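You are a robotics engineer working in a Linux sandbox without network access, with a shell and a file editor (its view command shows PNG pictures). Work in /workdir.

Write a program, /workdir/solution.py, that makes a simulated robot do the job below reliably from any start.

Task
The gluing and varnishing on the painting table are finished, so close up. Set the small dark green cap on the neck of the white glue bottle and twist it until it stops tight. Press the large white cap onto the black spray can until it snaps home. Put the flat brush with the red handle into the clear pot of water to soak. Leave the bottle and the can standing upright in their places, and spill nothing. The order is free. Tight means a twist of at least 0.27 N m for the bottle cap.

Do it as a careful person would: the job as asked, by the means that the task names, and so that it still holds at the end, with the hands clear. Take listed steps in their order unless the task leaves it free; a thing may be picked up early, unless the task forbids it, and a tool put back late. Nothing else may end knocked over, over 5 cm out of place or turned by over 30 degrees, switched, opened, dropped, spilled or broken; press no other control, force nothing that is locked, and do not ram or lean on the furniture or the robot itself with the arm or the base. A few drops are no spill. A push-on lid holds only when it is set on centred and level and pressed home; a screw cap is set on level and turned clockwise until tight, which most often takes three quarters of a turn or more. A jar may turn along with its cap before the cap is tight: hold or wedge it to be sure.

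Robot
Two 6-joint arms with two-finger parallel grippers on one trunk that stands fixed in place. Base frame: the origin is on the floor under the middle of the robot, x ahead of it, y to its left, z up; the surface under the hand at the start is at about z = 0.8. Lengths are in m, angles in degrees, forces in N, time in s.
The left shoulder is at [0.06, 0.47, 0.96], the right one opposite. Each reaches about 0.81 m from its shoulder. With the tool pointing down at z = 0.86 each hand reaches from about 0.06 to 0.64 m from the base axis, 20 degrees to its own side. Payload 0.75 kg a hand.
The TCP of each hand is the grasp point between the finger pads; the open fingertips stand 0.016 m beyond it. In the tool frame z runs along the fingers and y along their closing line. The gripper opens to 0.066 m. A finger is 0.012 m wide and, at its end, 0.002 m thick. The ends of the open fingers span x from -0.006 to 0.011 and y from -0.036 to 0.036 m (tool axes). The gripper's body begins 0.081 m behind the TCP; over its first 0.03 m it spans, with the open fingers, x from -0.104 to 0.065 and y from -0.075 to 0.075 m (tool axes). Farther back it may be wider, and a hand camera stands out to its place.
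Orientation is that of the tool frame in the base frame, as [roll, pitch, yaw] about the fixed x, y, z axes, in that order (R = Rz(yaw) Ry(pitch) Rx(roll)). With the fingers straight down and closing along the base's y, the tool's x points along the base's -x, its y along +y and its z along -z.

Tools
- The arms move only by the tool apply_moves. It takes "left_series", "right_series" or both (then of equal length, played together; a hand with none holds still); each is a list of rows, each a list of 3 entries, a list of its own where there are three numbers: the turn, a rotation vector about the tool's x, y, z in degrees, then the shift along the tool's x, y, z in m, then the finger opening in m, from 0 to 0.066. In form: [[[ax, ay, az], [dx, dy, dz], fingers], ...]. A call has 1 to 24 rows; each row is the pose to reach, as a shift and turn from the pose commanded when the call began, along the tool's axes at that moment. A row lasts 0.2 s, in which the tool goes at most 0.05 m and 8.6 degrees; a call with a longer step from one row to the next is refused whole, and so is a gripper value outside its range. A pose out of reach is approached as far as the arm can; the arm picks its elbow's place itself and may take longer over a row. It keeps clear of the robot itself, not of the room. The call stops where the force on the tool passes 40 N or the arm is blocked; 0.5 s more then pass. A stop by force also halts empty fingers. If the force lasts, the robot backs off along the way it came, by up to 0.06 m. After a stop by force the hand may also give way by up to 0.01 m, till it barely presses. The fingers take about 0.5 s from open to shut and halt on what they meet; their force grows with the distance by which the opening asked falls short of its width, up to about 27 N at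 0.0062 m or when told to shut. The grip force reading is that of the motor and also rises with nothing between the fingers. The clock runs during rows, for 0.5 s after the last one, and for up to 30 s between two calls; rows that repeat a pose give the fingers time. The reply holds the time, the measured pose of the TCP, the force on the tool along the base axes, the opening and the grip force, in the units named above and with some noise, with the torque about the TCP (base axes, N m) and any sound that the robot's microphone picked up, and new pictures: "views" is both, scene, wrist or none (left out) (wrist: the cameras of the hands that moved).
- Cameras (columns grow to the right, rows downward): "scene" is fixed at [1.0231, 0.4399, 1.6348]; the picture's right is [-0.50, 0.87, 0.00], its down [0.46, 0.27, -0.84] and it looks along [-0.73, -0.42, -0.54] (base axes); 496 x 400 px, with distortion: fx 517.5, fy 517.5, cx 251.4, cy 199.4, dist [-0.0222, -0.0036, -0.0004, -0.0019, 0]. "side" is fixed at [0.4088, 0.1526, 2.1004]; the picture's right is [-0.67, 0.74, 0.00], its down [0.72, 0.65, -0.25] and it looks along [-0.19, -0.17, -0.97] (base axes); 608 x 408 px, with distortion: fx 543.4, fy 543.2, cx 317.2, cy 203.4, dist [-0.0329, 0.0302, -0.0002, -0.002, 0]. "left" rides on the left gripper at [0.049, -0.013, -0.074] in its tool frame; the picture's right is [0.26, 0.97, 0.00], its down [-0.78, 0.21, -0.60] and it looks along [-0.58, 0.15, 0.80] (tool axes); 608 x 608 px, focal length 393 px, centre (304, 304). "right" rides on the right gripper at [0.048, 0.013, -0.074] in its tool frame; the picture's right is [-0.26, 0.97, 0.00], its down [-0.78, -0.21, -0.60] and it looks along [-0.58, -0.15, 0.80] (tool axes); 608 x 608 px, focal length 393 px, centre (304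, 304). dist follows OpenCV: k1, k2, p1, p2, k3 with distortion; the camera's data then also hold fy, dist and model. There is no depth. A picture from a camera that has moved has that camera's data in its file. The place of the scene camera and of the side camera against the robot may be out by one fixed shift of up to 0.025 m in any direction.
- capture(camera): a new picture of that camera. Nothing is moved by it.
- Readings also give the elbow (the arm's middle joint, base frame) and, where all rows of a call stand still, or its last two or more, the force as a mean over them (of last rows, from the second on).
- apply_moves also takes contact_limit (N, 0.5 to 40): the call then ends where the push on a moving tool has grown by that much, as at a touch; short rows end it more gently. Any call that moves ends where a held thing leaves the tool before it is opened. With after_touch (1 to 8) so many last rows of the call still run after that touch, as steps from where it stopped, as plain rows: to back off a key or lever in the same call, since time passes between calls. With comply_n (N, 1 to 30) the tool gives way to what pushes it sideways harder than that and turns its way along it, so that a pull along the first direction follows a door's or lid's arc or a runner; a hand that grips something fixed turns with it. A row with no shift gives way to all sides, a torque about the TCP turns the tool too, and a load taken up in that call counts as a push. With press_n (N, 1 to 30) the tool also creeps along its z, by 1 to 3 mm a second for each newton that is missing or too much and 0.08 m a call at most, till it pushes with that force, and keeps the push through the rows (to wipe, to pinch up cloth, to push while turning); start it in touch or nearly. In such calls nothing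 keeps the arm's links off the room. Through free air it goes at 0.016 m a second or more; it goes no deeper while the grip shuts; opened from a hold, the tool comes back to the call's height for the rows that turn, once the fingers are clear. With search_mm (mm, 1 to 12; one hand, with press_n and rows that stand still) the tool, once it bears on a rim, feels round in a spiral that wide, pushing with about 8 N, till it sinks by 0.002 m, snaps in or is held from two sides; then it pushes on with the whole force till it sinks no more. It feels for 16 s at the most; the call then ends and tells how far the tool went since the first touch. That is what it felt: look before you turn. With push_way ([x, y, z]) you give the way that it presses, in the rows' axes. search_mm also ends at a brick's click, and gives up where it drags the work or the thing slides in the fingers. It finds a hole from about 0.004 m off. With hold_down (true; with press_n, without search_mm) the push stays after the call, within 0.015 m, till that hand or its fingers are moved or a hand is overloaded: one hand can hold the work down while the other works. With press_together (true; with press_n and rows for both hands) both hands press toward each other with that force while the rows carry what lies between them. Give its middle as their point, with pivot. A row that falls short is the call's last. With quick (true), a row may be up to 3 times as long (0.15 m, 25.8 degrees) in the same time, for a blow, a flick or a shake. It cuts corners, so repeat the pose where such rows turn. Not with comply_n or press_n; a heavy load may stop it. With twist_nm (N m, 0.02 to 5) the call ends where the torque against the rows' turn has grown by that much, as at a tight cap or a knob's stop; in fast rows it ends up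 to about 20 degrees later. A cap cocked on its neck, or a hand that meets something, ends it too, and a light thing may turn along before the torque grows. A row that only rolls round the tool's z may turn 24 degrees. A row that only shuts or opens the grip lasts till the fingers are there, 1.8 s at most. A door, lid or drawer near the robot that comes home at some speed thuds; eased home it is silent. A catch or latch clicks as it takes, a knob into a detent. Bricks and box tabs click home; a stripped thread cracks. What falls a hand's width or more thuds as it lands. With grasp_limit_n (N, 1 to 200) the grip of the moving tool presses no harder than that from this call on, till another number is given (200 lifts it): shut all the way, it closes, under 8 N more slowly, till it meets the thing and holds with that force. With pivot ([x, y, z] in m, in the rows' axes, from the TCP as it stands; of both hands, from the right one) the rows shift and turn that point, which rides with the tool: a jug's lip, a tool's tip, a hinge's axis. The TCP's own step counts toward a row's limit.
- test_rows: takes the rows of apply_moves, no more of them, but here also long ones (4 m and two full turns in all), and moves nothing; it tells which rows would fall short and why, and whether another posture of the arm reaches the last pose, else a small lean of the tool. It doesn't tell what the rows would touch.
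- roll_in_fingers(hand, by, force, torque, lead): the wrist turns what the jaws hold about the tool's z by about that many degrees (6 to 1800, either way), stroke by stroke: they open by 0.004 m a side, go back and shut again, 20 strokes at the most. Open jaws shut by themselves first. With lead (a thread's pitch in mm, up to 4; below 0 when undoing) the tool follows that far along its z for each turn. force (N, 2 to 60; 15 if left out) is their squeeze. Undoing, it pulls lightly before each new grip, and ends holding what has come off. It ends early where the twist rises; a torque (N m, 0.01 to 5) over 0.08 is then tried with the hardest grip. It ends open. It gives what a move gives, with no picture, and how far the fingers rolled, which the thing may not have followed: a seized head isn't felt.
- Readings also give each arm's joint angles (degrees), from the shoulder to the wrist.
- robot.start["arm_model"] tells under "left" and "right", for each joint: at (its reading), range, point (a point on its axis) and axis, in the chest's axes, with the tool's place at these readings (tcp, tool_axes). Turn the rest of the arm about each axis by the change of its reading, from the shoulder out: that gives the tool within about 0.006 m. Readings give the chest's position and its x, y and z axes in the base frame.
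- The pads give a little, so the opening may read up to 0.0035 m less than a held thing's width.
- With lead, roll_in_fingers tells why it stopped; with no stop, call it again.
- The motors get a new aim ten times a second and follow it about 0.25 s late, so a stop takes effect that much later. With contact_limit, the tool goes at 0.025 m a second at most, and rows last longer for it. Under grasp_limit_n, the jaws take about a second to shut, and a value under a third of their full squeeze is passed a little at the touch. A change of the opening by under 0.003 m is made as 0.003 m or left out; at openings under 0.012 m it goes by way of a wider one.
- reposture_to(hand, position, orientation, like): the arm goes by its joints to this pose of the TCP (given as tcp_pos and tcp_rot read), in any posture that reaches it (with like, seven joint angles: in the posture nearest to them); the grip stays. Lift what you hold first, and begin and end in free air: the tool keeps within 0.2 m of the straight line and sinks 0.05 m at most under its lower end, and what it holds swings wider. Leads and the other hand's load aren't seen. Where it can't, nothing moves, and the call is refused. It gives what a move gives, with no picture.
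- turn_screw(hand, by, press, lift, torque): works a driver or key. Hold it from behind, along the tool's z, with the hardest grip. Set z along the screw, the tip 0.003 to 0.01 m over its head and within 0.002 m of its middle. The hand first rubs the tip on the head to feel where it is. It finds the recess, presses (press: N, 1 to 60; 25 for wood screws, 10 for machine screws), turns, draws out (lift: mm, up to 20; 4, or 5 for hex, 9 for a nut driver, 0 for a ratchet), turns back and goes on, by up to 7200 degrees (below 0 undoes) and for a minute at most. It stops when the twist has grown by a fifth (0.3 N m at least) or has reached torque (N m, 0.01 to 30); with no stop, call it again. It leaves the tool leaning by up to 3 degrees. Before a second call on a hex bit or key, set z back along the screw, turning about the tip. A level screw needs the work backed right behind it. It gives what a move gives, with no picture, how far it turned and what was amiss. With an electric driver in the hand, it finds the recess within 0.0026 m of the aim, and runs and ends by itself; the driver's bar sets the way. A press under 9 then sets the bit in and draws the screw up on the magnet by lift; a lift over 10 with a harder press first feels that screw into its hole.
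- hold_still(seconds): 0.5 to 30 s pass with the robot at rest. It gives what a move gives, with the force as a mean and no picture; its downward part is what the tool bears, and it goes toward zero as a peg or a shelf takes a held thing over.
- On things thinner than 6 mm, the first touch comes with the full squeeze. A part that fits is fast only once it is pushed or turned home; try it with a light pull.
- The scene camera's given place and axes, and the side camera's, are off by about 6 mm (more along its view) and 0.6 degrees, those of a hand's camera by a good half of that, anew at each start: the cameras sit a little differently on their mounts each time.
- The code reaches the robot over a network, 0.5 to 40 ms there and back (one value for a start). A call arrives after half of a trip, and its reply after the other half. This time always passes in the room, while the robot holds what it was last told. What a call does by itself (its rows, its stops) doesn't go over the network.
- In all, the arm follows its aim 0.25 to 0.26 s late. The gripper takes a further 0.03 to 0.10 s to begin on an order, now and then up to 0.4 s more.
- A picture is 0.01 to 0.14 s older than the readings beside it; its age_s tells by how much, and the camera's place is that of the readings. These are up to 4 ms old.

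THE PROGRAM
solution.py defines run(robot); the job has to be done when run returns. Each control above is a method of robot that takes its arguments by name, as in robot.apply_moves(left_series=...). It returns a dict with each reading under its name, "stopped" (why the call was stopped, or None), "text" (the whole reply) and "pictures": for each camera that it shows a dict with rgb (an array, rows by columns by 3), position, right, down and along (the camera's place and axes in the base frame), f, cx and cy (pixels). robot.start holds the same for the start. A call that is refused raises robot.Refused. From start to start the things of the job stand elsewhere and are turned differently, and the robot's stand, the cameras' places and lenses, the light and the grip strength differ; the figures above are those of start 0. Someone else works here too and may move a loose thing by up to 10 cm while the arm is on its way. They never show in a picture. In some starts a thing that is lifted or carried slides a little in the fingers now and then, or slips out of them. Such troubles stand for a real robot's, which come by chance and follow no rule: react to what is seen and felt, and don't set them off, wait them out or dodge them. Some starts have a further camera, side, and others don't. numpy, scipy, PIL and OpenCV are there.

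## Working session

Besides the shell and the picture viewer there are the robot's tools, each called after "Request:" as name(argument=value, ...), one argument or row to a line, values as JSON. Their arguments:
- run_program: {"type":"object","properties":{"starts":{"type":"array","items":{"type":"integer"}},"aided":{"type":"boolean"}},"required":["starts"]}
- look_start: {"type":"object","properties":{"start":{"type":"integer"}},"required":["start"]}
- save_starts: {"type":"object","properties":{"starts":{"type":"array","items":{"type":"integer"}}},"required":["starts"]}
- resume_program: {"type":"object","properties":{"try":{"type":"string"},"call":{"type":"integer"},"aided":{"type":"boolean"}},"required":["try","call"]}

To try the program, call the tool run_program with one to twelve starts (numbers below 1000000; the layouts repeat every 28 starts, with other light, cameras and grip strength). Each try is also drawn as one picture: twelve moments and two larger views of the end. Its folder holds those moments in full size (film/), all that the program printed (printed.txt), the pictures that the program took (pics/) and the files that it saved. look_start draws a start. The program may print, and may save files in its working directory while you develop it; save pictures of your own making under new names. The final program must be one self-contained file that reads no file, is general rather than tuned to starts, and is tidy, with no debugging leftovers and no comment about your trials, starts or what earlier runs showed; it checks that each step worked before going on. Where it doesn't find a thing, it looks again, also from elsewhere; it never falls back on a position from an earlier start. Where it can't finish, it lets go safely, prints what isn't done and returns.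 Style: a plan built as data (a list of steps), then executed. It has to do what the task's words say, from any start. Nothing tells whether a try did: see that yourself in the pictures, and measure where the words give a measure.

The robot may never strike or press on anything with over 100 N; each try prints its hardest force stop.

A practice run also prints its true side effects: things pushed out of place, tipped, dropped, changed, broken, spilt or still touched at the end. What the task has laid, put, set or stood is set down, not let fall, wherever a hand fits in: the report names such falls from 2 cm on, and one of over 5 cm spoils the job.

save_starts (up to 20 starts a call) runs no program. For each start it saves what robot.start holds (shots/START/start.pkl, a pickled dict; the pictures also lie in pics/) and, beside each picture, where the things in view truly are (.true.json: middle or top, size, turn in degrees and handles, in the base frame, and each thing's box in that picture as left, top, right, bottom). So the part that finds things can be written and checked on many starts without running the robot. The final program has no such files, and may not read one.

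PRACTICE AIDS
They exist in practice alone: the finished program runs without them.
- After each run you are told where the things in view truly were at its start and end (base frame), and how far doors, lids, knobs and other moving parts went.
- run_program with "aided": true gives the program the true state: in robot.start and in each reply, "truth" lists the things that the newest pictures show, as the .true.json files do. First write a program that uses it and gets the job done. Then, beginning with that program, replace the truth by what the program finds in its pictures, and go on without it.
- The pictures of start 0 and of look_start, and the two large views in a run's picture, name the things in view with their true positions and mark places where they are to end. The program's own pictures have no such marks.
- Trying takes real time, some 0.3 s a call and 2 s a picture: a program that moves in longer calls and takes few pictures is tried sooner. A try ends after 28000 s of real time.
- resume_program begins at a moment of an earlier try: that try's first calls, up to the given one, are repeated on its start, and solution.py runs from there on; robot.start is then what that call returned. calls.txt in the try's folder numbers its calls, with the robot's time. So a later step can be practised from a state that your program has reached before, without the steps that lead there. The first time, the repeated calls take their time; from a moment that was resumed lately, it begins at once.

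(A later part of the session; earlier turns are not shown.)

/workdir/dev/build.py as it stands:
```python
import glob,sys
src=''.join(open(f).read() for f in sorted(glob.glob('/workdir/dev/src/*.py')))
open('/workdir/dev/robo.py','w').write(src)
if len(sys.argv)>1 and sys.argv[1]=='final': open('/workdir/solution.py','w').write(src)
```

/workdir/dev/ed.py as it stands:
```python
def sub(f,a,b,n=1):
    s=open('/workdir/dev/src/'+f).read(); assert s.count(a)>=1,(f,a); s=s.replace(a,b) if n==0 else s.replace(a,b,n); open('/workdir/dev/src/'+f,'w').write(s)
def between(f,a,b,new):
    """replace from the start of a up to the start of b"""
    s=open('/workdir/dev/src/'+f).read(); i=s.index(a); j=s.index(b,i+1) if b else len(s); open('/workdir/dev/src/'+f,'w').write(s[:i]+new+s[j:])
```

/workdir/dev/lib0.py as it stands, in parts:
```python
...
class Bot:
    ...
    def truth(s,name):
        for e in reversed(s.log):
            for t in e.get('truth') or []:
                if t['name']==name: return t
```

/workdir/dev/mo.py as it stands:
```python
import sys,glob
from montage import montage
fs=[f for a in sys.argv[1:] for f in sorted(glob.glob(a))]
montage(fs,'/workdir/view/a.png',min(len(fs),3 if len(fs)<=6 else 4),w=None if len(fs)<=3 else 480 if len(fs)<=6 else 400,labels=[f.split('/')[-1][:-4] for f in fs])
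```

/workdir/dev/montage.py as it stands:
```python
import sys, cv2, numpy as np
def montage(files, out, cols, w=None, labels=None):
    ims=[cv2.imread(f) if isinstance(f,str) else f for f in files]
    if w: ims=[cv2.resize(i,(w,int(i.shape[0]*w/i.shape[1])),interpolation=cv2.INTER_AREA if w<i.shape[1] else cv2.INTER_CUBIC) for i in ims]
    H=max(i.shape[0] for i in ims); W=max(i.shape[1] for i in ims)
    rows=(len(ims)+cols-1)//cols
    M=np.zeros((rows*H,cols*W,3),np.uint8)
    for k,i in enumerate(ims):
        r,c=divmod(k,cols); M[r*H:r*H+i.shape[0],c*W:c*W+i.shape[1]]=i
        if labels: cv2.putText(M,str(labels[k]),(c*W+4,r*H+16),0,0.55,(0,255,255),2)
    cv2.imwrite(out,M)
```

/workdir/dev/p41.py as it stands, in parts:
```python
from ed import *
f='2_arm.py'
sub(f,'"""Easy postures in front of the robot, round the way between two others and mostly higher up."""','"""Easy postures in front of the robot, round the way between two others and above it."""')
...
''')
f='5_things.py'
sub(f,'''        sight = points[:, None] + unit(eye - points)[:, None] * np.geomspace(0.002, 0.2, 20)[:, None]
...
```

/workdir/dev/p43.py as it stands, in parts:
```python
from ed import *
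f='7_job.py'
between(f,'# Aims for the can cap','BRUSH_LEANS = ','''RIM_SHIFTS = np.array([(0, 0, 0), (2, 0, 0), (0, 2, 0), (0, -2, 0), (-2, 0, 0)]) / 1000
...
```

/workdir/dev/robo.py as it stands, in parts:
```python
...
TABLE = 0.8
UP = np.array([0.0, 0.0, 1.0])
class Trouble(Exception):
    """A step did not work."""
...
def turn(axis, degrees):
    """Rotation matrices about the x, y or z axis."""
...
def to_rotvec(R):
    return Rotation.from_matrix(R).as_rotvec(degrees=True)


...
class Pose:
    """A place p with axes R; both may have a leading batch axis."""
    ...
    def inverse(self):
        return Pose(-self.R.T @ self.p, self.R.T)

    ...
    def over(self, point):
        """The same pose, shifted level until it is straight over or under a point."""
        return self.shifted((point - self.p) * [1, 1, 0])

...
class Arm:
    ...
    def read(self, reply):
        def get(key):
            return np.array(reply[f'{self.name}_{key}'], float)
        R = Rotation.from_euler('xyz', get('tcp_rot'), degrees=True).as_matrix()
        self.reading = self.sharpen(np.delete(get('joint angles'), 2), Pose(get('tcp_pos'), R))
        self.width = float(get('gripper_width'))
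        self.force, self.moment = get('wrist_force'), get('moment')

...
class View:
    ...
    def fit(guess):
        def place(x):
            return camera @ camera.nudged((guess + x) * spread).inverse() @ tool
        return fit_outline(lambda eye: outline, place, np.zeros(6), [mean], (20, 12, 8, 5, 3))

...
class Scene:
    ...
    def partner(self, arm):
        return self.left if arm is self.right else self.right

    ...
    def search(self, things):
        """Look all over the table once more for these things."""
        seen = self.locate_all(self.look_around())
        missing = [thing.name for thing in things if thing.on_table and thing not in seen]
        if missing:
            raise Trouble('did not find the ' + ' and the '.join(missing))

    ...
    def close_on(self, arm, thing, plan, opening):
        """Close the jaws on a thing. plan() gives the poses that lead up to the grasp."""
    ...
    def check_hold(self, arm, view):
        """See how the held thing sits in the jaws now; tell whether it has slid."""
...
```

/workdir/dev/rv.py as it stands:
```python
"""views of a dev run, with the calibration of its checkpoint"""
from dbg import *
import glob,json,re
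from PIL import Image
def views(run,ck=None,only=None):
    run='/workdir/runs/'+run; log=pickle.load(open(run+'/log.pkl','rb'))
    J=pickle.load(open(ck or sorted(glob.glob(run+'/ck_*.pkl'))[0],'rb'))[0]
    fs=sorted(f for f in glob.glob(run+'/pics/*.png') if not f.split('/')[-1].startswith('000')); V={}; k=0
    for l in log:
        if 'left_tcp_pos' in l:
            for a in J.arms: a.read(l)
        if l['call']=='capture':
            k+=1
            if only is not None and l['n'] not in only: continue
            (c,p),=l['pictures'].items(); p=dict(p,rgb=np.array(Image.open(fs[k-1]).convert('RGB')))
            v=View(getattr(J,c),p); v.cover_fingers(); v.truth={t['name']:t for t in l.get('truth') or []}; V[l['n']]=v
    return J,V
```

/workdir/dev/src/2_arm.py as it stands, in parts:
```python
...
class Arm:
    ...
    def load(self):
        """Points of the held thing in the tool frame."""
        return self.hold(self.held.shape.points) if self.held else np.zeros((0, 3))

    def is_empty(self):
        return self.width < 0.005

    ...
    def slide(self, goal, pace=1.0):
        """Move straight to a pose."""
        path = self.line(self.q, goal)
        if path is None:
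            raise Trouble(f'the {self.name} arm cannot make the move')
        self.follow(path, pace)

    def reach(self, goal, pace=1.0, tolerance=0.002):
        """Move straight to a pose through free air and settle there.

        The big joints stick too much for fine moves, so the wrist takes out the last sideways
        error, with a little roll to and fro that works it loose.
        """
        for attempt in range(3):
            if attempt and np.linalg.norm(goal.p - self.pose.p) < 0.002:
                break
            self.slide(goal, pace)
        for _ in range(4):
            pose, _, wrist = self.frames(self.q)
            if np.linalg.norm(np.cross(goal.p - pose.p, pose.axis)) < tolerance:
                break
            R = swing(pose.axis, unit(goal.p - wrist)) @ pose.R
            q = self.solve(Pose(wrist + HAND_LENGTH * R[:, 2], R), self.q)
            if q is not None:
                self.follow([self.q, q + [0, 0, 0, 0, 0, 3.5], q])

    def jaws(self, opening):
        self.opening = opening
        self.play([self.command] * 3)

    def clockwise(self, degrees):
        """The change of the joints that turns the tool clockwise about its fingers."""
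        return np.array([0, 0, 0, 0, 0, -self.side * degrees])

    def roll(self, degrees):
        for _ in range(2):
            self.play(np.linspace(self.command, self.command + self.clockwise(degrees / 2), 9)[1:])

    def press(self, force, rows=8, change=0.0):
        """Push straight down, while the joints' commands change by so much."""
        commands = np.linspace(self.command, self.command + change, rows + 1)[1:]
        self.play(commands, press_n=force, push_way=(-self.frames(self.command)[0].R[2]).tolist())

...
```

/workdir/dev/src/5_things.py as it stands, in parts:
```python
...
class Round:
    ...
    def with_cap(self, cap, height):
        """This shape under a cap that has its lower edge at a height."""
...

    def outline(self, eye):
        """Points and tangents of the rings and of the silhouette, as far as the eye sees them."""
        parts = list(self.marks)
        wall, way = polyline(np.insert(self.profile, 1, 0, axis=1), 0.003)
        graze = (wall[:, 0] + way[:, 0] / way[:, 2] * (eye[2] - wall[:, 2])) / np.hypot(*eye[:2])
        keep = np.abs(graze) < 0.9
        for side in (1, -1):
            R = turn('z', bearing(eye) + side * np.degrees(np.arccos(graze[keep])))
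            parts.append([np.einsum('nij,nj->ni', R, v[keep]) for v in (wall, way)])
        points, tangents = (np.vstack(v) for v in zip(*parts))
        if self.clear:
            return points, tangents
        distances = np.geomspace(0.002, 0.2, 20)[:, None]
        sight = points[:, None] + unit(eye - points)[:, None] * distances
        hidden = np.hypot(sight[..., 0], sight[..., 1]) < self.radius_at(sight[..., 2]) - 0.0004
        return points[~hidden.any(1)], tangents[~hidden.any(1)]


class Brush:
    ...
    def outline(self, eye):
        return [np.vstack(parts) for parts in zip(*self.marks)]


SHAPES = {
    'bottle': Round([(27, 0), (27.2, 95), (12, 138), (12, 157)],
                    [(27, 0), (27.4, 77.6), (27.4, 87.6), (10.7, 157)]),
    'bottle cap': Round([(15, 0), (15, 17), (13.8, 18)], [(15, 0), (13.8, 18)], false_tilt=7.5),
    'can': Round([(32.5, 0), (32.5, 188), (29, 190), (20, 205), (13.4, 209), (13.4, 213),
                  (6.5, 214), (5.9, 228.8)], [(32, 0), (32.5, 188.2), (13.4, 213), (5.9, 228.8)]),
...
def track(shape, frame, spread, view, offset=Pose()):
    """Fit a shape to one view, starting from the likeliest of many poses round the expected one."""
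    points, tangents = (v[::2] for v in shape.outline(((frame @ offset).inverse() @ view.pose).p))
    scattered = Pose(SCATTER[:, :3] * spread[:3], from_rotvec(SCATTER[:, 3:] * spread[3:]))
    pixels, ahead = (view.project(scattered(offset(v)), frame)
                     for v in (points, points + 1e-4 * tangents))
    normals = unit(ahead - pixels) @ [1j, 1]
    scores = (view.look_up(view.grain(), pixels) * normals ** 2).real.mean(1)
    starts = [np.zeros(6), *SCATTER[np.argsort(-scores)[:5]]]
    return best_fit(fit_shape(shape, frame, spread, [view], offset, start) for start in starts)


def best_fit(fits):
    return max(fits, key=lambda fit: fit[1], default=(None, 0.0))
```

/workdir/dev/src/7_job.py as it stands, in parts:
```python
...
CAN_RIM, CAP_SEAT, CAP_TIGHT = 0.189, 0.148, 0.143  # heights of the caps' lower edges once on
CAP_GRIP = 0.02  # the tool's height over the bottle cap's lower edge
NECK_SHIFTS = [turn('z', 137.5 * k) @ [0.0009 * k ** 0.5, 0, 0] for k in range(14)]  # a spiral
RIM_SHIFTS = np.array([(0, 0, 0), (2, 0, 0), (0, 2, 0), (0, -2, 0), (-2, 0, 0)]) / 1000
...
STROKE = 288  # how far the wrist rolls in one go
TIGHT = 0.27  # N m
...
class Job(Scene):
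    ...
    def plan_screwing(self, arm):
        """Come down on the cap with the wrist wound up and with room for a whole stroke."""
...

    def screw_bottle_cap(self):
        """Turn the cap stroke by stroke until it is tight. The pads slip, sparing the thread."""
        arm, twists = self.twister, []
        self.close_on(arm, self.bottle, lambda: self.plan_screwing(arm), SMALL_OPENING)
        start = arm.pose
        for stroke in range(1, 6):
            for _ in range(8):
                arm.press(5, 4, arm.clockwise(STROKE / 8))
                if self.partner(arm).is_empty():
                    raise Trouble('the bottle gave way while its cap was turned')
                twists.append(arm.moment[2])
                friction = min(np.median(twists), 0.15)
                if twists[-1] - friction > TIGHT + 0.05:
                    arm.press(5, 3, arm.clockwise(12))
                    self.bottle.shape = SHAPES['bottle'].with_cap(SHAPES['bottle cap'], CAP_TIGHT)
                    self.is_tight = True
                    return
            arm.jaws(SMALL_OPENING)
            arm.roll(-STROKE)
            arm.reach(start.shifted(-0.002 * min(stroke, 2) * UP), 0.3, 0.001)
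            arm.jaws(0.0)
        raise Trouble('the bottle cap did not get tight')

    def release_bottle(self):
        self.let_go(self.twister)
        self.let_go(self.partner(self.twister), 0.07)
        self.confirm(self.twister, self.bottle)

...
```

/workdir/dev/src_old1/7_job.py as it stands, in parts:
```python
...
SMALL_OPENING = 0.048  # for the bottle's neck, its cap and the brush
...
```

```bash
cd /workdir/runs; python - <<'E'
import glob,re,numpy as np
E=[]
for d in sorted(glob.glob('03[4-9]_*')):
    try: L=open(d+'/dev.txt').read().split('\n')
    except: continue
    step=''
    for l in L:
        if '=====' in l: step=l.split()[2]
        if ' reach ' in l:
            m=re.search(r'calls (\d+) err (\[.*?\])',l); e=np.array(eval(m[2])); E.append(e)
            if np.linalg.norm(e)>4.5: print(d,step,l[:150])
E=np.array(E); print(len(E),np.percentile(np.linalg.norm(E,axis=1),[50,90,95,99]))
E
```

```text
034_start100 set_bottle_cap 151 reach left [0.3905, 0.1391, 0.9806] calls 3 err [0.5, -0.8, 5.2] [0.1, 1.1, 0.0] q [45.0, 23.0, 74.0, 1.0, 84.0, 1.0]
034_start101 take_brush 141 reach left [0.2322, -0.0894, 0.8435] calls 5 err [-0.7, -0.2, 4.9] [0.6, -0.7, -0.1] q [73.0, 41.0, 73.0, -1.0, 46.0, 4.0]
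034_start101 take_brush 210 reach left [0.2327, -0.0906, 0.8428] calls 4 err [-1.5, -0.2, 6.0] [0.3, -1.0, -0.3] q [73.0, 42.0, 72.0, -1.0, 45.0, 5.0]
034_start101 take_brush 271 reach left [0.2336, -0.093, 0.8439] calls 5 err [-0.2, -0.1, 5.4] [0.3, -0.5, -0.3] q [73.0, 42.0, 71.0, -1.0, 46.0, 3.0]
034_start101 bring_bottle 451 reach left [0.3298, 0.2026, 0.9705] calls 3 err [-1.2, -1.2, -4.8] [-0.0, -0.9, 0.2] q [45.0, 6.0, 99.0, -0.0, 75.0, 4.0]
034_start85 set_bottle_cap 166 reach left [0.375, 0.1672, 0.979] calls 3 err [1.5, 0.0, 4.5] [-0.3, 1.0, 0.2] q [44.0, 17.0, 83.0, -1.0, 81.0, 0.0]
034_start85 set_bottle_cap 201 reach left [0.377, 0.1638, 0.979] calls 3 err [0.3, -0.3, 9.9] [-0.2, 1.5, 0.2] q [44.0, 19.0, 82.0, -1.0, 81.0, 0.0]
034_start87 set_bottle_cap 151 reach left [0.4495, 0.1214, 0.9838] calls 3 err [-0.7, -0.1, 7.3] [-0.1, 0.8, 0.0] q [42.0, 37.0, 51.0, -0.0, 93.0, 0.0]
034_start87 set_bottle_cap 184 reach left [0.4485, 0.1197, 0.9838] calls 3 err [-1.2, 0.1, 5.3] [-0.1, 0.8, -0.1] q [42.0, 37.0, 50.0, -0.0, 94.0, 0.0]
034_start87 release_bottle 267 reach left [0.4469, 0.1232, 0.9984] calls 3 err [0.5, 0.7, 4.5] [0.3, -0.4, 0.0] q [42.0, 33.0, 54.0, 0.0, 91.0, -149.0]
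034_start88 take_brush  73 reach right [0.2718, 0.0153, 0.8417] calls 3 err [-0.5, -1.9, 5.1] [0.4, -0.4, 0.1] q [69.0, 48.0, 57.0, -7.0, 82.0, 137.0]
034_start88 screw_bottle_cap 187 reach left [0.4017, 0.0571, 0.9664] calls 3 err [0.7, 0.5, 4.6] [-0.3, -0.5, 0.1] q [51.0, 40.0, 48.0, -0.0, 93.0, 150.0]
034_start90 bring_bottle 161 reach left [0.3904, 0.1622, 0.9643] calls 3 err [0.7, -0.9, 4.8] [-0.2, 0.4, 0.0] q [43.0, 20.0, 82.0, 0.0, 78.0, 7.0]
034_start91 bring_bottle 118 reach left [0.4242, 0.107, 0.9735] calls 4 err [0.9, -0.9, 7.0] [0.6, 0.8, -0.4] q [45.0, 34.0, 59.0, 1.0, 89.0, -1.0]
034_start91 set_bottle_cap 155 reach left [0.4334, 0.1089, 0.9826] calls 3 err [1.1, -0.2, 15.1] [0.1, 1.5, 0.3] q [44.0, 35.0, 55.0, 0.0, 90.0, -0.0]
034_start91 set_bottle_cap 180 reach left [0.4311, 0.1131, 1.0172] calls 3 err [-1.6, -0.4, 8.4] [0.0, 0.8, 0.3] q [44.0, 34.0, 49.0, -0.0, 97.0, 0.0]
034_start91 screw_bottle_cap 222 reach left [0.4306, 0.1171, 0.9695] calls 5 err [-0.2, 0.1, 6.4] [-0.2, -1.1, 0.0] q [44.0, 34.0, 59.0, -0.0, 89.0, 150.0]
034_start91 screw_bottle_cap 239 reach left [0.4306, 0.1171, 0.9675] calls 5 err [-0.4, 0.3, 9.2] [-0.7, -1.1, -0.4] q [44.0, 34.0, 59.0, -0.0, 88.0, 150.0]
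034_start91 return_bottle 278 reach left [0.4132, 0.1071, 1.0032] calls 3 err [-0.0, 0.4, -5.7] [0.0, -0.7, 0.0] q [46.0, 30.0, 56.0, -1.0, 93.0, 2.0]
034_start93 take_brush 119 reach left [0.3566, 0.0598, 0.8427] calls 3 err [0.7, -1.0, 5.6] [0.4, 0.3, -0.2] q [54.0, 38.0, 76.0, 0.0, 66.0, -30.0]
034_start93 return_bottle 299 reach left [0.4348, 0.0947, 0.9603] calls 5 err [-0.6, -0.7, 4.6] [0.2, -1.0, 0.1] q [45.0, 20.0, 86.0, 0.0, 49.0, -0.0]
034_start96 set_bottle_cap 155 reach left [0.3586, 0.0361, 0.9927] calls 3 err [-1.8, -0.1, 5.0] [0.2, 0.4, -0.0] q [55.0, 38.0, 47.0, 1.0, 96.0, -0.0]
034_start96 return_bottle 240 reach left [0.356, 0.0352, 0.9891] calls 4 err [-0.5, 0.4, 7.0] [0.6, -0.3, -0.6] q [55.0, 26.0, 69.0, 1.0, 73.0, 0.0]
035_start88   39 reach left [0.3414, 0.1301, 0.8377] calls 3 err [1.4, 0.9, 5.1] [-0.3, 0.3, 0.2] q [50.0, 27.0, 96.0, -0.0, 57.0, 40.0]
035_start88   53 reach left [0.4012, 0.0536, 0.9898] calls 3 err [0.9, -0.9, 5.1] [0.1, 0.6, -0.1] q [51.0, 41.0, 42.0, 0.0, 98.0, 0.0]
035_start88   69 reach left [0.4, 0.0534, 0.9796] calls 3 err [-0.2, -0.2, 6.3] [-0.2, 0.5, -0.0] q [51.0, 40.0, 46.0, -0.0, 94.0, 0.0]
035_start88   76 reach left [0.4036, 0.0553, 0.9796] calls 7 err [-0.6, -0.4, -4.7] [0.8, -0.6, 0.1] q [50.0, 40.0, 45.0, 1.0, 95.0, -1.0]
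036_start101 press_can_cap  67 reach right [0.3794, -0.1423, 1.0812] calls 3 err [-0.6, 0.1, 5.2] [0.0, 0.7, -0.0] q [46.0, 13.0, 71.0, -1.0, 86.0, -0.0]
036_start101 set_bottle_cap 190 reach left [0.2939, 0.2206, 0.9839] calls 3 err [-0.4, -0.4, 5.0] [0.2, 0.9, -0.0] q [47.0, -0.0, 106.0, 0.0, 76.0, 0.0]
036_start104 bring_bottle 141 reach left [0.4008, 0.0915, 0.999] calls 3 err [-0.5, -0.2, -6.3] [0.2, -0.9, 0.1] q [48.0, 32.0, 53.0, 0.0, 94.0, 13.0]
036_start104 screw_bottle_cap 219 reach left [0.3979, 0.0941, 0.9662] calls 3 err [0.3, 0.3, 6.4] [-0.6, -0.6, 0.1] q [48.0, 32.0, 63.0, 0.0, 86.0, 150.0]
036_start107 set_bottle_cap 218 reach left [0.4305, 0.0883, 0.9816] calls 7 err [-0.7, 0.3, -6.6] [0.1, -0.7, -0.3] q [46.0, 38.0, 47.0, 0.0, 95.0, 0.0]
036_start107 screw_bottle_cap 284 reach left [0.4331, 0.0894, 0.9671] calls 4 err [-0.4, 1.0, 5.2] [-0.5, -0.7, -0.3] q [46.0, 39.0, 50.0, 0.0, 92.0, 151.0]
036_start107 release_bottle 297 reach left [0.4312, 0.0913, 0.9978] calls 3 err [0.1, 0.6, 5.7] [0.6, -0.1, 0.1] q [46.0, 36.0, 49.0, 0.0, 92.0, -112.0]
036_start109 press_can_cap  66 reach right [0.3891, -0.1524, 1.0858] calls 3 err [-3.1, -0.1, 3.3] [0.1, 0.3, -0.2] q [44.0, 13.0, 69.0, 1.0, 87.0, -1.0]
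036_start109 release_bottle 493 reach left [0.4239, 0.1255, 1.0028] calls 3 err [-0.5, 0.9, 4.5] [0.6, -0.4, -0.0] q [43.0, 29.0, 60.0, 1.0, 90.0, -112.0]
036_start109 return_bottle 508 reach left [0.4278, 0.1219, 0.9854] calls 3 err [1.1, 0.5, 5.4] [-0.0, 0.6, 0.1] q [43.0, 31.0, 60.0, -0.0, 90.0, -0.0]
036_start111 press_can_cap  69 reach right [0.4198, -0.2314, 1.0813] calls 3 err [-0.8, 0.1, 5.2] [0.0, 1.0, 0.0] q [34.0, 4.0, 83.0, -0.0, 77.0, 1.0]
036_start113 set_bottle_cap 175 reach left [0.3328, 0.1104, 0.9852] calls 3 err [-0.2, 0.3, 7.6] [-0.1, 1.2, -0.2] q [53.0, 20.0, 79.0, -0.0, 82.0, 1.0]
036_start47 make_safe  72 reach right [0.3873, -0.2143, 1.0499] calls 4 err [-1.0, -1.0, 9.0] [0.3, 0.2, 0.3] q [38.0, -7.0, 106.0, -0.0, 50.0, 0.0]
036_start47 screw_bottle_cap 303 reach left [0.3393, 0.028, 0.9623] calls 3 err [0.2, -0.0, 6.9] [-0.4, -0.7, 0.3] q [58.0, 36.0, 56.0, 0.0, 89.0, 150.0]
036_start47 release_bottle 316 reach left [0.3414, 0.029, 0.9917] calls 3 err [0.3, 1.6, 4.8] [0.3, -0.3, -0.0] q [57.0, 34.0, 54.0, 0.0, 90.0, -112.0]
037_start109 make_safe  70 reach right [0.3843, -0.157, 1.0346] calls 3 err [-0.7, -0.3, 6.1] [0.1, 0.8, -0.1] q [44.0, 11.0, 83.0, -0.0, 76.0, 0.0]
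037_start109 press_can_cap 157 reach right [0.3808, -0.1595, 1.0778] calls 3 err [-1.5, -0.6, -4.8] [-0.1, -0.7, -0.2] q [44.0, 10.0, 74.0, -0.0, 85.0, 0.0]
037_start109 screw_bottle_cap 284 reach left [0.4054, 0.1077, 0.9935] calls 3 err [-0.6, 0.2, -4.8] [-0.0, 0.3, 0.0] q [46.0, 29.0, 60.0, 0.0, 91.0, 150.0]
037_start109 screw_bottle_cap 302 reach left [0.4059, 0.1069, 0.9673] calls 3 err [0.3, 0.1, 4.9] [-0.2, -0.3, 0.1] q [47.0, 31.0, 64.0, -0.0, 85.0, 150.0]
037_start109 make_safe 414 reach left [0.4274, 0.1673, 1.0376] calls 3 err [-0.5, 0.1, 5.9] [-0.2, 0.5, -0.1] q [39.0, 24.0, 62.0, -0.0, 93.0, -1.0]
037_start120 set_bottle_cap 130 reach left [0.3891, 0.1148, 0.985] calls 3 err [1.1, -0.3, 6.4] [0.1, 1.3, -0.1] q [47.0, 27.0, 68.0, -0.0, 87.0, 0.0]
037_start120 set_bottle_cap 138 reach left [0.3885, 0.1154, 0.985] calls 3 err [-1.3, 0.6, 8.9] [-0.1, 1.0, 0.1] q [47.0, 27.0, 68.0, -0.0, 86.0, 0.0]
037_start120 set_bottle_cap 150 reach left [0.3892, 0.1135, 0.985] calls 3 err [-0.5, -0.2, 8.8] [0.1, 1.2, 0.1] q [47.0, 27.0, 67.0, -0.0, 87.0, 0.0]
037_start120 set_bottle_cap 160 reach left [0.3901, 0.116, 0.985] calls 3 err [0.0, -0.1, 6.9] [-0.1, 1.1, 0.0] q [47.0, 27.0, 68.0, -0.0, 87.0, 0.0]
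037_start120 set_bottle_cap 170 reach left [0.3874, 0.1144, 0.985] calls 3 err [0.5, -1.0, 6.6] [0.1, 1.1, 0.1] q [48.0, 26.0, 68.0, -0.0, 86.0, 0.0]
037_start121 press_can_cap  68 reach right [0.5189, -0.2291, 1.0834] calls 3 err [1.2, -0.6, 6.2] [0.1, 0.6, 0.0] q [28.0, 19.0, 64.0, -1.0, 78.0, 1.0]
037_start121 set_bottle_cap 178 reach left [0.4292, 0.0927, 0.9814] calls 3 err [-0.2, -0.4, 8.1] [0.1, 0.9, -0.1] q [46.0, 38.0, 50.0, -1.0, 93.0, 0.0]
037_start121 set_bottle_cap 188 reach left [0.4285, 0.0933, 0.9814] calls 3 err [1.1, 0.1, 5.6] [-0.0, 1.3, -0.1] q [46.0, 38.0, 50.0, -1.0, 94.0, 0.0]
037_start121 set_bottle_cap 194 reach left [0.4293, 0.0914, 0.9784] calls 6 err [0.3, -0.4, 5.1] [-0.0, 0.4, -0.4] q [46.0, 38.0, 50.0, -1.0, 93.0, 1.0]
037_start121 set_bottle_cap 200 reach left [0.4293, 0.0914, 0.9814] calls 3 err [0.2, -0.3, 4.9] [0.1, 0.7, 0.1] q [46.0, 38.0, 49.0, -1.0, 94.0, 0.0]
037_start121 screw_bottle_cap 258 reach left [0.4329, 0.0958, 0.9655] calls 3 err [0.7, -0.4, 7.5] [-0.6, -0.8, -0.1] q [45.0, 38.0, 53.0, -0.0, 90.0, 150.0]
037_start121 return_bottle 298 reach left [0.4333, 0.0938, 0.959] calls 4 err [-0.9, -0.2, 4.7] [0.1, -0.7, -0.6] q [45.0, 20.0, 86.0, 0.0, 49.0, 1.0]
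037_start122 make_safe  66 reach right [0.4436, -0.1945, 1.0484] calls 4 err [-1.6, -0.1, 8.0] [0.0, -0.5, -0.2] q [36.0, -1.0, 104.0, -1.0, 35.0, 1.0]
037_start122 make_safe 161 reach right [0.444, -0.1969, 1.0558] calls 4 err [-1.3, 0.2, 7.8] [0.3, -0.8, -0.2] q [36.0, -4.0, 108.0, -3.0, 28.0, 3.0]
037_start122 make_safe 253 reach right [0.4528, -0.1867, 1.0495] calls 4 err [-0.5, -0.3, 7.9] [0.3, -0.3, -1.0] q [36.0, 1.0, 102.0, -3.0, 36.0, 2.0]
037_start122 make_safe 346 reach right [0.4362, -0.2001, 1.0453] calls 4 err [-1.4, -0.2, 6.2] [0.2, -0.2, 0.0] q [36.0, -3.0, 106.0, -1.0, 35.0, 0.0]
037_start122 make_safe 437 reach right [0.4403, -0.1981, 1.0475] calls 3 err [-0.4, 0.1, 5.6] [-0.1, 0.3, 0.2] q [36.0, -2.0, 105.0, -1.0, 36.0, 1.0]
037_start122 make_safe 543 reach right [0.4521, -0.187, 1.0513] calls 4 err [-1.2, -0.5, 8.0] [0.1, -0.2, 0.5] q [36.0, 1.0, 101.0, -2.0, 37.0, 2.0]
037_start123 bring_bottle 151 reach left [0.3607, 0.1854, 0.9833] calls 3 err [1.0, 1.3, 4.2] [0.2, 0.5, -0.1] q [43.0, 12.0, 90.0, 0.0, 79.0, -0.0]
037_start124 bring_bottle 110 reach left [0.3991, 0.0951, 0.9836] calls 3 err [1.7, 0.7, 5.8] [0.1, 0.9, 0.1] q [48.0, 31.0, 60.0, 0.0, 89.0, -0.0]
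037_start124 set_bottle_cap 165 reach left [0.3569, 0.0383, 1.0163] calls 3 err [-2.2, 0.7, 6.5] [0.0, 0.5, 0.2] q [55.0, 37.0, 44.0, 0.0, 99.0, -1.0]
037_start125 bring_bottle 115 reach left [0.4728, 0.1337, 0.9854] calls 7 err [0.1, 0.5, -4.8] [-0.6, 0.1, -0.1] q [39.0, 27.0, 65.0, -1.0, 76.0, 1.0]
037_start125 set_bottle_cap 172 reach left [0.3709, 0.0323, 0.9933] calls 3 err [1.1, -0.7, 6.1] [-0.1, 0.9, 0.1] q [55.0, 41.0, 42.0, 0.0, 98.0, -0.0]
037_start125 set_bottle_cap 184 reach left [0.3713, 0.033, 1.0185] calls 3 err [0.3, 0.2, 4.8] [0.0, 0.4, -0.1] q [54.0, 41.0, 37.0, 1.0, 102.0, -0.0]
037_start125 screw_bottle_cap 229 reach left [0.3707, 0.0355, 0.9681] calls 5 err [0.5, -0.3, 6.0] [-0.3, -0.4, -0.4] q [54.0, 39.0, 50.0, 0.0, 91.0, 150.0]
037_start126 screw_bottle_cap 275 reach left [0.3913, 0.1268, 0.993] calls 3 err [-1.3, 0.6, 4.5] [-0.5, -0.5, 0.0] q [46.0, 24.0, 69.0, 0.0, 87.0, 150.0]
037_start126 return_bottle 325 reach left [0.3924, 0.1238, 0.9852] calls 4 err [-2.0, 0.3, 4.1] [0.4, -0.6, -0.0] q [46.0, 17.0, 83.0, 0.0, 67.0, -0.0]
037_start126 return_bottle 359 reach left [0.4055, 0.0674, 1.0146] calls 3 err [-1.9, 0.2, -6.7] [0.1, -0.9, 0.1] q [50.0, 25.0, 64.0, -3.0, 77.0, 4.0]
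037_start127 make_safe  72 reach right [0.2333, 0.0169, 0.8945] calls 3 err [-2.1, 1.1, 10.3] [-0.3, 1.0, -0.0] q [73.0, 57.0, 34.0, -7.0, 109.0, -21.0]
037_start128 screw_bottle_cap 169 reach left [0.409, 0.1629, 0.9702] calls 3 err [-1.1, -0.5, 5.2] [-0.3, -0.5, 0.0] q [41.0, 22.0, 77.0, 0.0, 81.0, 150.0]
037_start129 bring_bottle 107 reach left [0.3976, 0.1754, 0.9837] calls 3 err [1.4, 0.1, 4.7] [0.0, 0.8, -0.2] q [41.0, 19.0, 80.0, 0.0, 82.0, 0.0]
037_start130 set_bottle_cap 218 reach left [0.3401, 0.2144, 0.9845] calls 3 err [1.1, -0.7, 7.3] [-0.2, 1.5, -0.0] q [43.0, 7.0, 98.0, -0.0, 78.0, 0.0]
038_start122 press_can_cap  66 reach right [0.4397, -0.1979, 1.0893] calls 3 err [-4.6, 0.3, -3.5] [0.1, -0.5, -0.1] q [36.0, -4.0, 96.0, -2.0, 48.0, 1.0]
039_start117 take_brush 185 reach left [0.4613, 0.0957, 0.8439] calls 3 err [-0.6, 1.1, 8.0] [-0.4, 0.7, -0.4] q [41.0, 56.0, 43.0, 6.0, 90.0, 37.0]
039_start117 dip_brush 207 reach left [0.4495, -0.0687, 1.0846] calls 5 err [-1.2, -0.5, 5.1] [0.8, -1.7, 0.4] q [55.0, 31.0, 57.0, -7.0, 37.0, 7.0]
039_start117 return_bottle 364 reach left [0.4117, 0.1069, 0.9864] calls 3 err [1.2, 0.2, 6.3] [0.1, 0.9, -0.2] q [46.0, 31.0, 60.0, 0.0, 90.0, 0.0]
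039_start117 return_bottle 368 reach left [0.4115, 0.1067, 0.9864] calls 3 err [0.1, -0.5, -4.9] [0.3, -0.6, -0.4] q [46.0, 30.0, 59.0, 0.0, 90.0, 0.0]
039_start131 screw_bottle_cap 211 reach left [0.3429, 0.0262, 0.9643] calls 3 err [-1.0, 0.1, 4.9] [-0.2, -0.6, 0.1] q [57.0, 37.0, 54.0, -0.0, 90.0, 150.0]
039_start131 screw_bottle_cap 226 reach left [0.3424, 0.0279, 0.9558] calls 3 err [-0.2, -0.4, 8.8] [-0.5, -1.1, 0.0] q [57.0, 38.0, 55.0, -0.0, 89.0, 150.0]
039_start131 return_bottle 284 reach left [0.4783, 0.0292, 0.9651] calls 3 err [2.1, 0.3, 4.5] [-0.2, 0.4, 0.0] q [46.0, 36.0, 58.0, 1.0, 61.0, -1.0]
039_start132 dip_brush  99 reach right [0.4893, 0.022, 1.0806] calls 5 err [0.5, 0.3, 8.3] [0.1, 1.6, -0.1] q [53.0, 32.0, 55.0, -20.0, 45.0, -154.0]
039_start132 bring_bottle 117 reach left [0.4597, 0.1923, 0.9829] calls 3 err [1.0, -0.0, 6.5] [-0.1, 0.7, 0.1] q [35.0, 27.0, 68.0, -0.0, 86.0, 0.0]
039_start132 bring_bottle 152 reach left [0.4006, 0.0929, 0.9631] calls 3 err [-0.5, 0.2, 4.7] [0.0, 0.2, 0.0] q [48.0, 32.0, 62.0, 0.0, 86.0, 13.0]
039_start132 bring_bottle 157 reach left [0.4008, 0.0931, 0.9983] calls 3 err [-0.6, -0.1, -5.5] [0.2, -0.6, 0.0] q [48.0, 31.0, 55.0, 0.0, 93.0, 13.0]
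039_start133 bring_bottle 140 reach left [0.3329, 0.1401, 0.9487] calls 3 err [1.1, -0.9, -7.6] [0.7, -0.7, 0.0] q [48.0, 17.0, 87.0, 5.0, 79.0, 16.0]
039_start133 set_bottle_cap 187 reach left [0.3169, 0.1419, 0.984] calls 3 err [-0.5, 1.2, 6.4] [-0.0, 1.1, -0.3] q [51.0, 13.0, 88.0, 1.0, 79.0, 0.0]
039_start134 set_bottle_cap 208 reach left [0.2933, 0.1082, 0.9823] calls 3 err [0.4, 0.7, 6.2] [-0.0, 1.2, -0.3] q [57.0, 16.0, 85.0, -1.0, 81.0, 1.0]
039_start134 set_bottle_cap 219 reach left [0.2926, 0.1088, 0.9823] calls 3 err [-0.9, 0.2, 5.1] [0.1, 0.6, 0.4] q [57.0, 16.0, 85.0, -1.0, 80.0, 0.0]
039_start134 set_bottle_cap 227 reach left [0.2934, 0.107, 0.9823] calls 3 err [-1.3, -0.0, 6.2] [-0.1, 0.8, 0.1] q [58.0, 16.0, 84.0, -1.0, 81.0, 1.0]
039_start134 set_bottle_cap 235 reach left [0.2943, 0.1095, 0.9823] calls 3 err [-0.3, 0.2, 6.1] [-0.4, 0.7, 0.1] q [57.0, 16.0, 85.0, -1.0, 80.0, 1.0]
039_start134 set_bottle_cap 246 reach left [0.2915, 0.1079, 0.9823] calls 3 err [0.8, 0.1, 5.7] [0.3, 1.3, -0.1] q [58.0, 16.0, 85.0, -0.0, 81.0, 1.0]
039_start135 take_brush  99 reach right [0.2817, -0.0982, 0.8106] calls 8 err [-4.6, -2.3, -3.6] [-0.8, 1.8, -1.6] q [36.0, 35.0, 111.0, 73.0, 62.0, -140.0]
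039_start135 set_bottle_cap 215 reach left [0.4297, 0.0861, 0.9863] calls 3 err [1.3, -0.5, 7.7] [0.1, 1.2, 0.1] q [46.0, 39.0, 46.0, -1.0, 96.0, 0.0]
039_start135 screw_bottle_cap 247 reach left [0.4304, 0.0917, 0.995] calls 3 err [0.8, 0.3, 4.6] [-0.4, -0.5, 0.0] q [46.0, 39.0, 45.0, 0.0, 97.0, 149.0]
039_start135 screw_bottle_cap 268 reach left [0.4295, 0.0918, 0.9702] calls 5 err [0.2, 0.2, 5.6] [-0.2, -0.7, 0.2] q [46.0, 38.0, 52.0, 0.0, 91.0, 149.0]
039_start136 set_bottle_cap 315 reach left [0.3501, 0.1769, 0.9779] calls 3 err [-0.3, -0.0, 5.2] [0.1, 0.8, 0.1] q [45.0, 13.0, 90.0, 0.0, 78.0, -0.0]
039_start137 screw_bottle_cap 183 reach left [0.4038, 0.109, 0.9961] calls 3 err [-0.2, 0.2, 4.7] [-0.1, -0.3, 0.1] q [46.0, 29.0, 61.0, -0.0, 90.0, 150.0]
039_start178 dip_brush  91 reach right [0.3963, 0.1283, 1.0869] calls 4 err [1.4, -0.2, 4.5] [-0.2, -0.5, 0.5] q [56.0, 37.0, 49.0, 25.0, 40.0, -30.0]
039_start66 dip_brush  87 reach right [0.3933, 0.1283, 1.0862] calls 4 err [-1.4, -1.3, 4.6] [0.0, -1.3, 0.6] q [56.0, 35.0, 54.0, 30.0, 35.0, -35.0]
039_start66 return_bottle 347 reach left [0.3976, 0.1884, 0.9859] calls 3 err [0.8, 0.6, 4.4] [0.3, 0.4, 0.0] q [39.0, 16.0, 83.0, 1.0, 80.0, -34.0]
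2943 [1.33790882 2.81921966 3.95562874 6.61551933]
```

```bash
cd /workdir/runs; python - <<'E'
import glob,re,numpy as np
out=[]
for d in sorted(glob.glob('03[4-9]_*')):
    try: T=open(d+'/dev.txt').read()
    except: continue
    for seg in T.split('===== screw_bottle_cap')[1:]:
        seg=seg.split('=====')[0]
        b=re.findall(r'locate bottle 1 True sup \S+ p \[\S+ \S+ (\S+)\]',seg)
        p=re.findall(r'press \(5, 3\) p \[\S+ \S+ (\S+)\]',seg)
        w=re.findall(r'jaws \S+ 0.0 -> (\S+)',seg)
        if p: out.append((round(float(p[-1])-float(b[-1]),4),float(p[-1]),float(b[-1]),w[-1],d[:3]+d[9:]))
out.sort()
for o in out[:10]+out[-4:]: print(o)
print(len(out),np.percentile([o[2] for o in out],[0,10,50,90,100]))
E
```

```text
(0.1493, 0.9456, 0.7963, '0.0265', '039131')
(0.1528, 0.955, 0.8022, '0.0281', '037128')
(0.1535, 0.9554, 0.8019, '0.0285', '03491')
(0.1537, 0.9518, 0.7981, '0.0281', '03647')
(0.155, 0.9573, 0.8023, '0.0282', '03661')
(0.1553, 0.9576, 0.8023, '0.0283', '037124')
(0.1555, 0.9536, 0.7981, '0.0283', '03493')
(0.1557, 0.9568, 0.8011, '0.0281', '03664')
(0.1557, 0.9569, 0.8012, '0.0282', '036104')
(0.1564, 0.9549, 0.7985, '0.028', '037121')
(0.1641, 0.9615, 0.7974, '0.0281', '039150')
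(0.165, 0.967, 0.802, '0.0287', '039117')
(0.1655, 0.9665, 0.801, '0.0284', '039136')
(0.1668, 0.9664, 0.7996, '0.0286', '037126')
46 [0.7963 0.7981 0.8007 0.8023 0.8036]
```

```bash
cd /workdir/runs/037_start126; grep -nE "^ *(7[6-9]|8[0-9]|9[0-9]) " dev.txt | grep -vE "reach" | cut -c1-190 | head -20; python /workdir/dev/mo.py 'ov/0[89]*hold*'
```

```text
42: 82 jaws left 0.0 -> 0.0239 at [0.2758, -0.0079, 0.8185]
44: 85 hold brush sup 0.91 p [-10.9, 3.5, 51.4] change [17.2, 1.2, 6.2] [-0.6, 22.1, -0.4] w 0.0239 truth ([0.277, -0.056, 0.818], 85.0, 1)
46: 90 hold brush sup 0.94 p [-16.4, 2.8, 60.2] change [-5.5, -0.7, 8.9] [0.4, -0.2, 0.8] w 0.0238 truth ([0.277, -0.058, 0.832], 84.0, 18)
48: 92 hold brush sup 0.93 p [-20.3, 4.7, 67.3] change [-3.9, 1.9, 7.0] [-1.0, -0.0, -0.4] w 0.0238 truth ([0.271, -0.047, 0.831], 84.0, 17)
50: 95 hold brush sup 0.92 p [-20.6, 3.8, 67.6] change [-3.2, 1.5, 5.8] [-0.7, 0.0, -0.3] w 0.0238 truth ([0.265, -0.044, 0.831], 85.0, 17)
52: 99 hold brush sup 0.92 p [-22.5, 4.8, 70.9] change [-1.6, 0.9, 2.7] [-0.4, -0.0, -0.2] w 0.0238 truth ([0.256, -0.038, 0.83], 84.0, 17)
```

View /workdir/view/a.png

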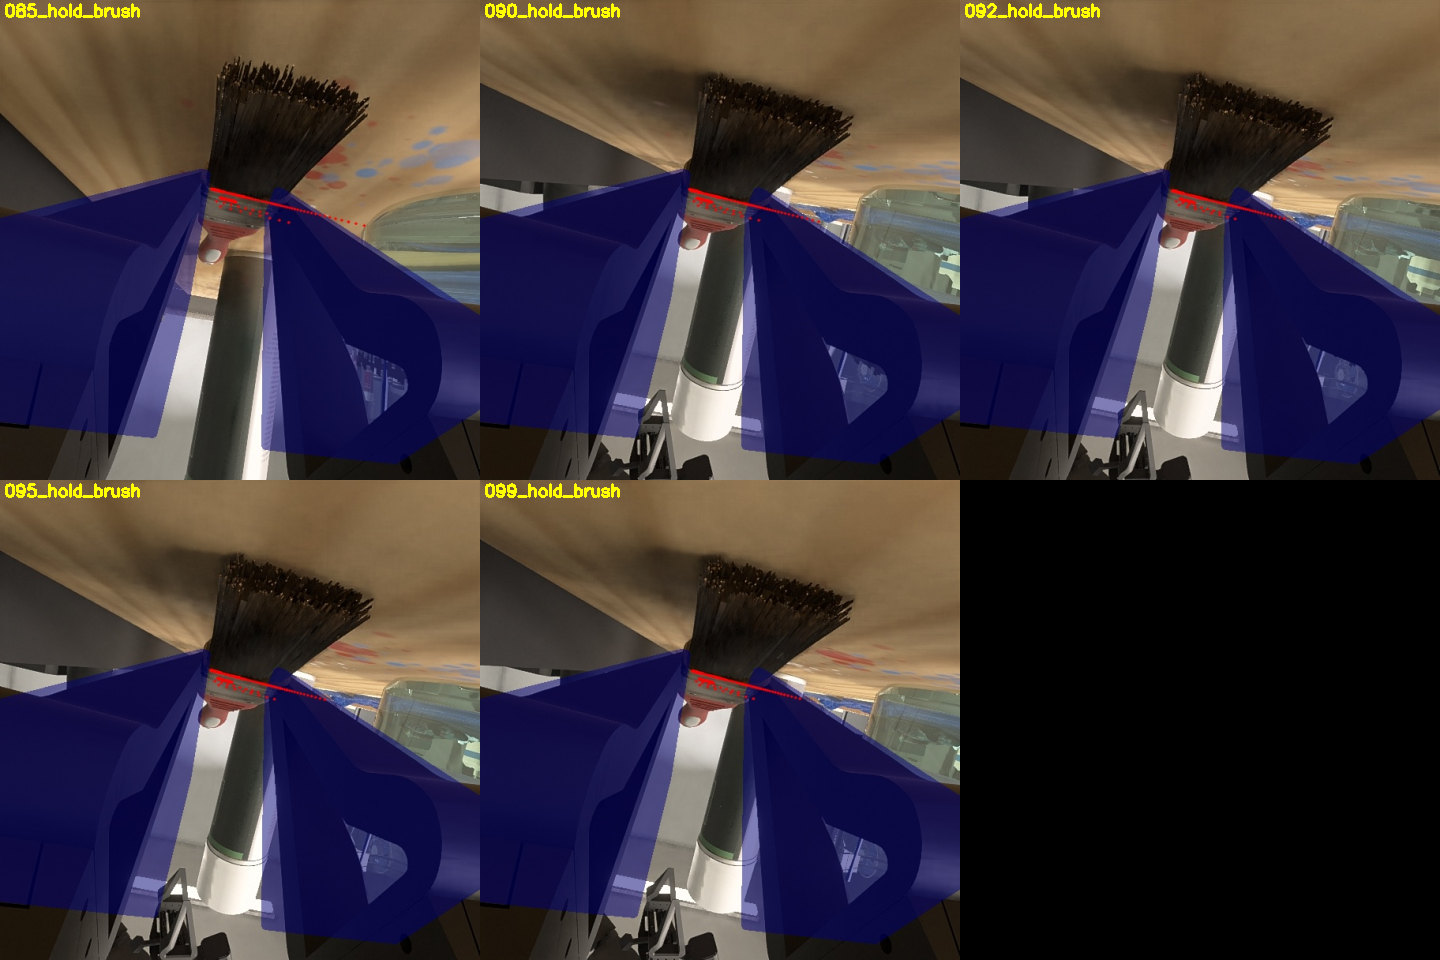

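```bash
cd /workdir/dev; cp -r src src_old6; python - <<'E'
from ed import *
sub('5_things.py','''    def outline(self, eye):
        return [np.vstack(parts) for parts in zip(*self.marks)]
''','''    def outline(self, eye):
        """Points and tangents of the marks; none if seen edge on, where any one edge would fit."""
        edge_on = abs(eye[2] - self.TIP[2]) < 0.008
        return [np.vstack(parts)[:0 if edge_on else None] for parts in zip(*self.marks)]
''')
sub('5_things.py',".real.mean(1)\n    starts",".real.sum(1)\n    starts")
sub('2_arm.py','''        The big joints stick too much for fine moves, so the wrist takes out the last sideways
        error, with a little roll to and fro that works it loose.
        """
        for attempt in range(3):
            if attempt and np.linalg.norm(goal.p - self.pose.p) < 0.002:
                break
            self.slide(goal, pace)
''','''        A hand that hangs low gets further attempts. The big joints stick too much for fine moves,
        so the wrist takes out the last sideways error, with a little roll that works it loose.
        """
        for attempt in range(1, 7):
            self.slide(goal, pace)
            miss = goal.p - self.pose.p
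            if np.linalg.norm(miss) < 0.002 or (attempt >= 3 and miss[2] < 0.0035):
                break
''')
between('7_job.py','    def screw_bottle_cap','    def release_bottle','''    def screw_bottle_cap(self):
        """Turn the cap stroke by stroke until it is tight. The pads slip, sparing the thread."""
        arm, twists = self.twister, []
        self.close_on(arm, self.bottle, lambda: self.plan_screwing(arm), SMALL_OPENING)
        wound_up = Pose(UP * (TABLE + CAP_SEAT + CAP_GRIP - 0.003), arm.pose.R).over(arm.pose.p)
        for _ in range(5):
            for _ in range(8):
                arm.press(5, 4, arm.clockwise(STROKE / 8))
                if self.partner(arm).is_empty():
                    raise Trouble('the bottle gave way while its cap was turned')
                twists.append(arm.moment[2])
                friction = min(np.median(twists), 0.15)
                if twists[-1] - friction > TIGHT + 0.05 and arm.pose.p[2] > TABLE + LOWEST_GRIP:
                    arm.press(5, 3, arm.clockwise(12))
                    self.bottle.shape = SHAPES['bottle'].with_cap(SHAPES['bottle cap'], CAP_TIGHT)
                    self.is_tight = True
                    return
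            arm.jaws(SMALL_OPENING)
            arm.roll(-STROKE)
            arm.reach(wound_up, 0.3, 0.001)
            arm.jaws(0.0)
        raise Trouble('the bottle cap did not get tight')

''')
sub('7_job.py',"NECK_SHIFTS =","LOWEST_GRIP = 0.15  # with the tool any lower, the fingertips rub on the bottle's shoulder\nNECK_SHIFTS =")
E
python build.py; cat > t16.py <<'E'
from rv import *
import sys,warnings; warnings.simplefilter('error')
for run in sys.argv[1:]:
    d='/workdir/runs/'+run; L=open(d+'/dev.txt').read().split('\n')
    ev=[]
    for l in L:
        if 'locate brush 1 True' in l: loc=l
        elif ' jaws ' in l and ' 0.0 ->' in l: jw=int(l.split()[0]); side=l.split()[2]; new=True
        elif 'hold brush' in l: ev.append((int(l.split()[0]),side,new and (jw,loc),l)); new=False
    J,V=views(run,sorted(glob.glob(d+'/ck_*.pkl'))[1],only={e[0] for e in ev}|{int(e[2][1].split()[0]) for e in ev if e[2]})
    log={l['n']:l for l in pickle.load(open(d+'/log.pkl','rb'))}
    b=J.things['brush']; b.shape=SHAPES['brush']
    for n,side,first,l in ev:
        a=getattr(J,side)
        if first:
            jw,loc=first; v=V[int(loc.split()[0])]; p=eval(re.search(r' p (\[.*?\])',loc)[1]); y=v.truth['small brush']['yaw']
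            pose,_=best_fit(track(b.shape,Pose(p,turn('z',y+k)),b.spread/3,v) for k in (0,180))
            a.read(log[jw]); a.held=b; a.hold=a.pose.inverse()@pose
        a.read(log[n]); h=a.hold
        try: J.check_hold(a,V[n]); o='ok'
        except Trouble: o='TROUBLE'
        print(run,n,o,'eye %.0f'%(1e3*(a.hold.inverse()@a.camera).p[2]),np.round((a.hold.p-h.p)*1e3,1),np.round(to_rotvec(a.hold.R@h.R.T)[1],1),'| old',re.search(r'sup \S+',l)[0],re.search(r'change (\[.*?\]) (\[.*?\])',l)[0][7:],flush=True)
E
OMP_NUM_THREADS=1 timeout 500 python t16.py 037_start126 039_start135 039_start117 034_start101 2>&1 | cut -c1-150
```

```text
Exception ignored in: <_io.FileIO name='/workdir/runs/037_start126/dev.txt' mode='rb' closefd=True>
Traceback (most recent call last):
  File "/workdir/dev/t16.py", line 4, in <module>
    d='/workdir/runs/'+run; L=open(d+'/dev.txt').read().split('\n')
ResourceWarning: unclosed file <_io.TextIOWrapper name='/workdir/runs/037_start126/dev.txt' mode='r' encoding='UTF-8'>
Exception ignored in: <_io.FileIO name='/workdir/runs/037_start126/log.pkl' mode='rb' closefd=True>
Traceback (most recent call last):
  File "/workdir/dev/rv.py", line 6, in views
    run='/workdir/runs/'+run; log=pickle.load(open(run+'/log.pkl','rb'))
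ResourceWarning: unclosed file <_io.BufferedReader name='/workdir/runs/037_start126/log.pkl'>
Exception ignored in: <_io.FileIO name='/workdir/runs/037_start126/ck_033.pkl' mode='rb' closefd=True>
Traceback (most recent call last):
  File "/workdir/dev/rv.py", line 7, in views
    J=pickle.load(open(ck or sorted(glob.glob(run+'/ck_*.pkl'))[0],'rb'))[0]
ResourceWarning: unclosed file <_io.BufferedReader name='/workdir/runs/037_start126/ck_033.pkl'>
Exception ignored in: <_io.FileIO name='/workdir/runs/037_start126/log.pkl' mode='rb' closefd=True>
Traceback (most recent call last):
  File "/workdir/dev/t16.py", line 11, in <module>
    log={l['n']:l for l in pickle.load(open(d+'/log.pkl','rb'))}
ResourceWarning: unclosed file <_io.BufferedReader name='/workdir/runs/037_start126/log.pkl'>
Traceback (most recent call last):
  File "/workdir/dev/t16.py", line 19, in <module>
    a.read(log[n]); h=a.hold
    ~~~~~~^^^^^^^^
  File "/workdir/dev/robo.py", line 261, in read
    R = Rotation.from_euler('xyz', get('tcp_rot'), degrees=True).as_matrix()
                                   ~~~^^^^^^^^^^^
  File "/workdir/dev/robo.py", line 260, in get
    return np.array(reply[f'{self.name}_{key}'], float)
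                    ~~~~~^^^^^^^^^^^^^^^^^^^^^^
KeyError: 'left_tcp_rot'
```

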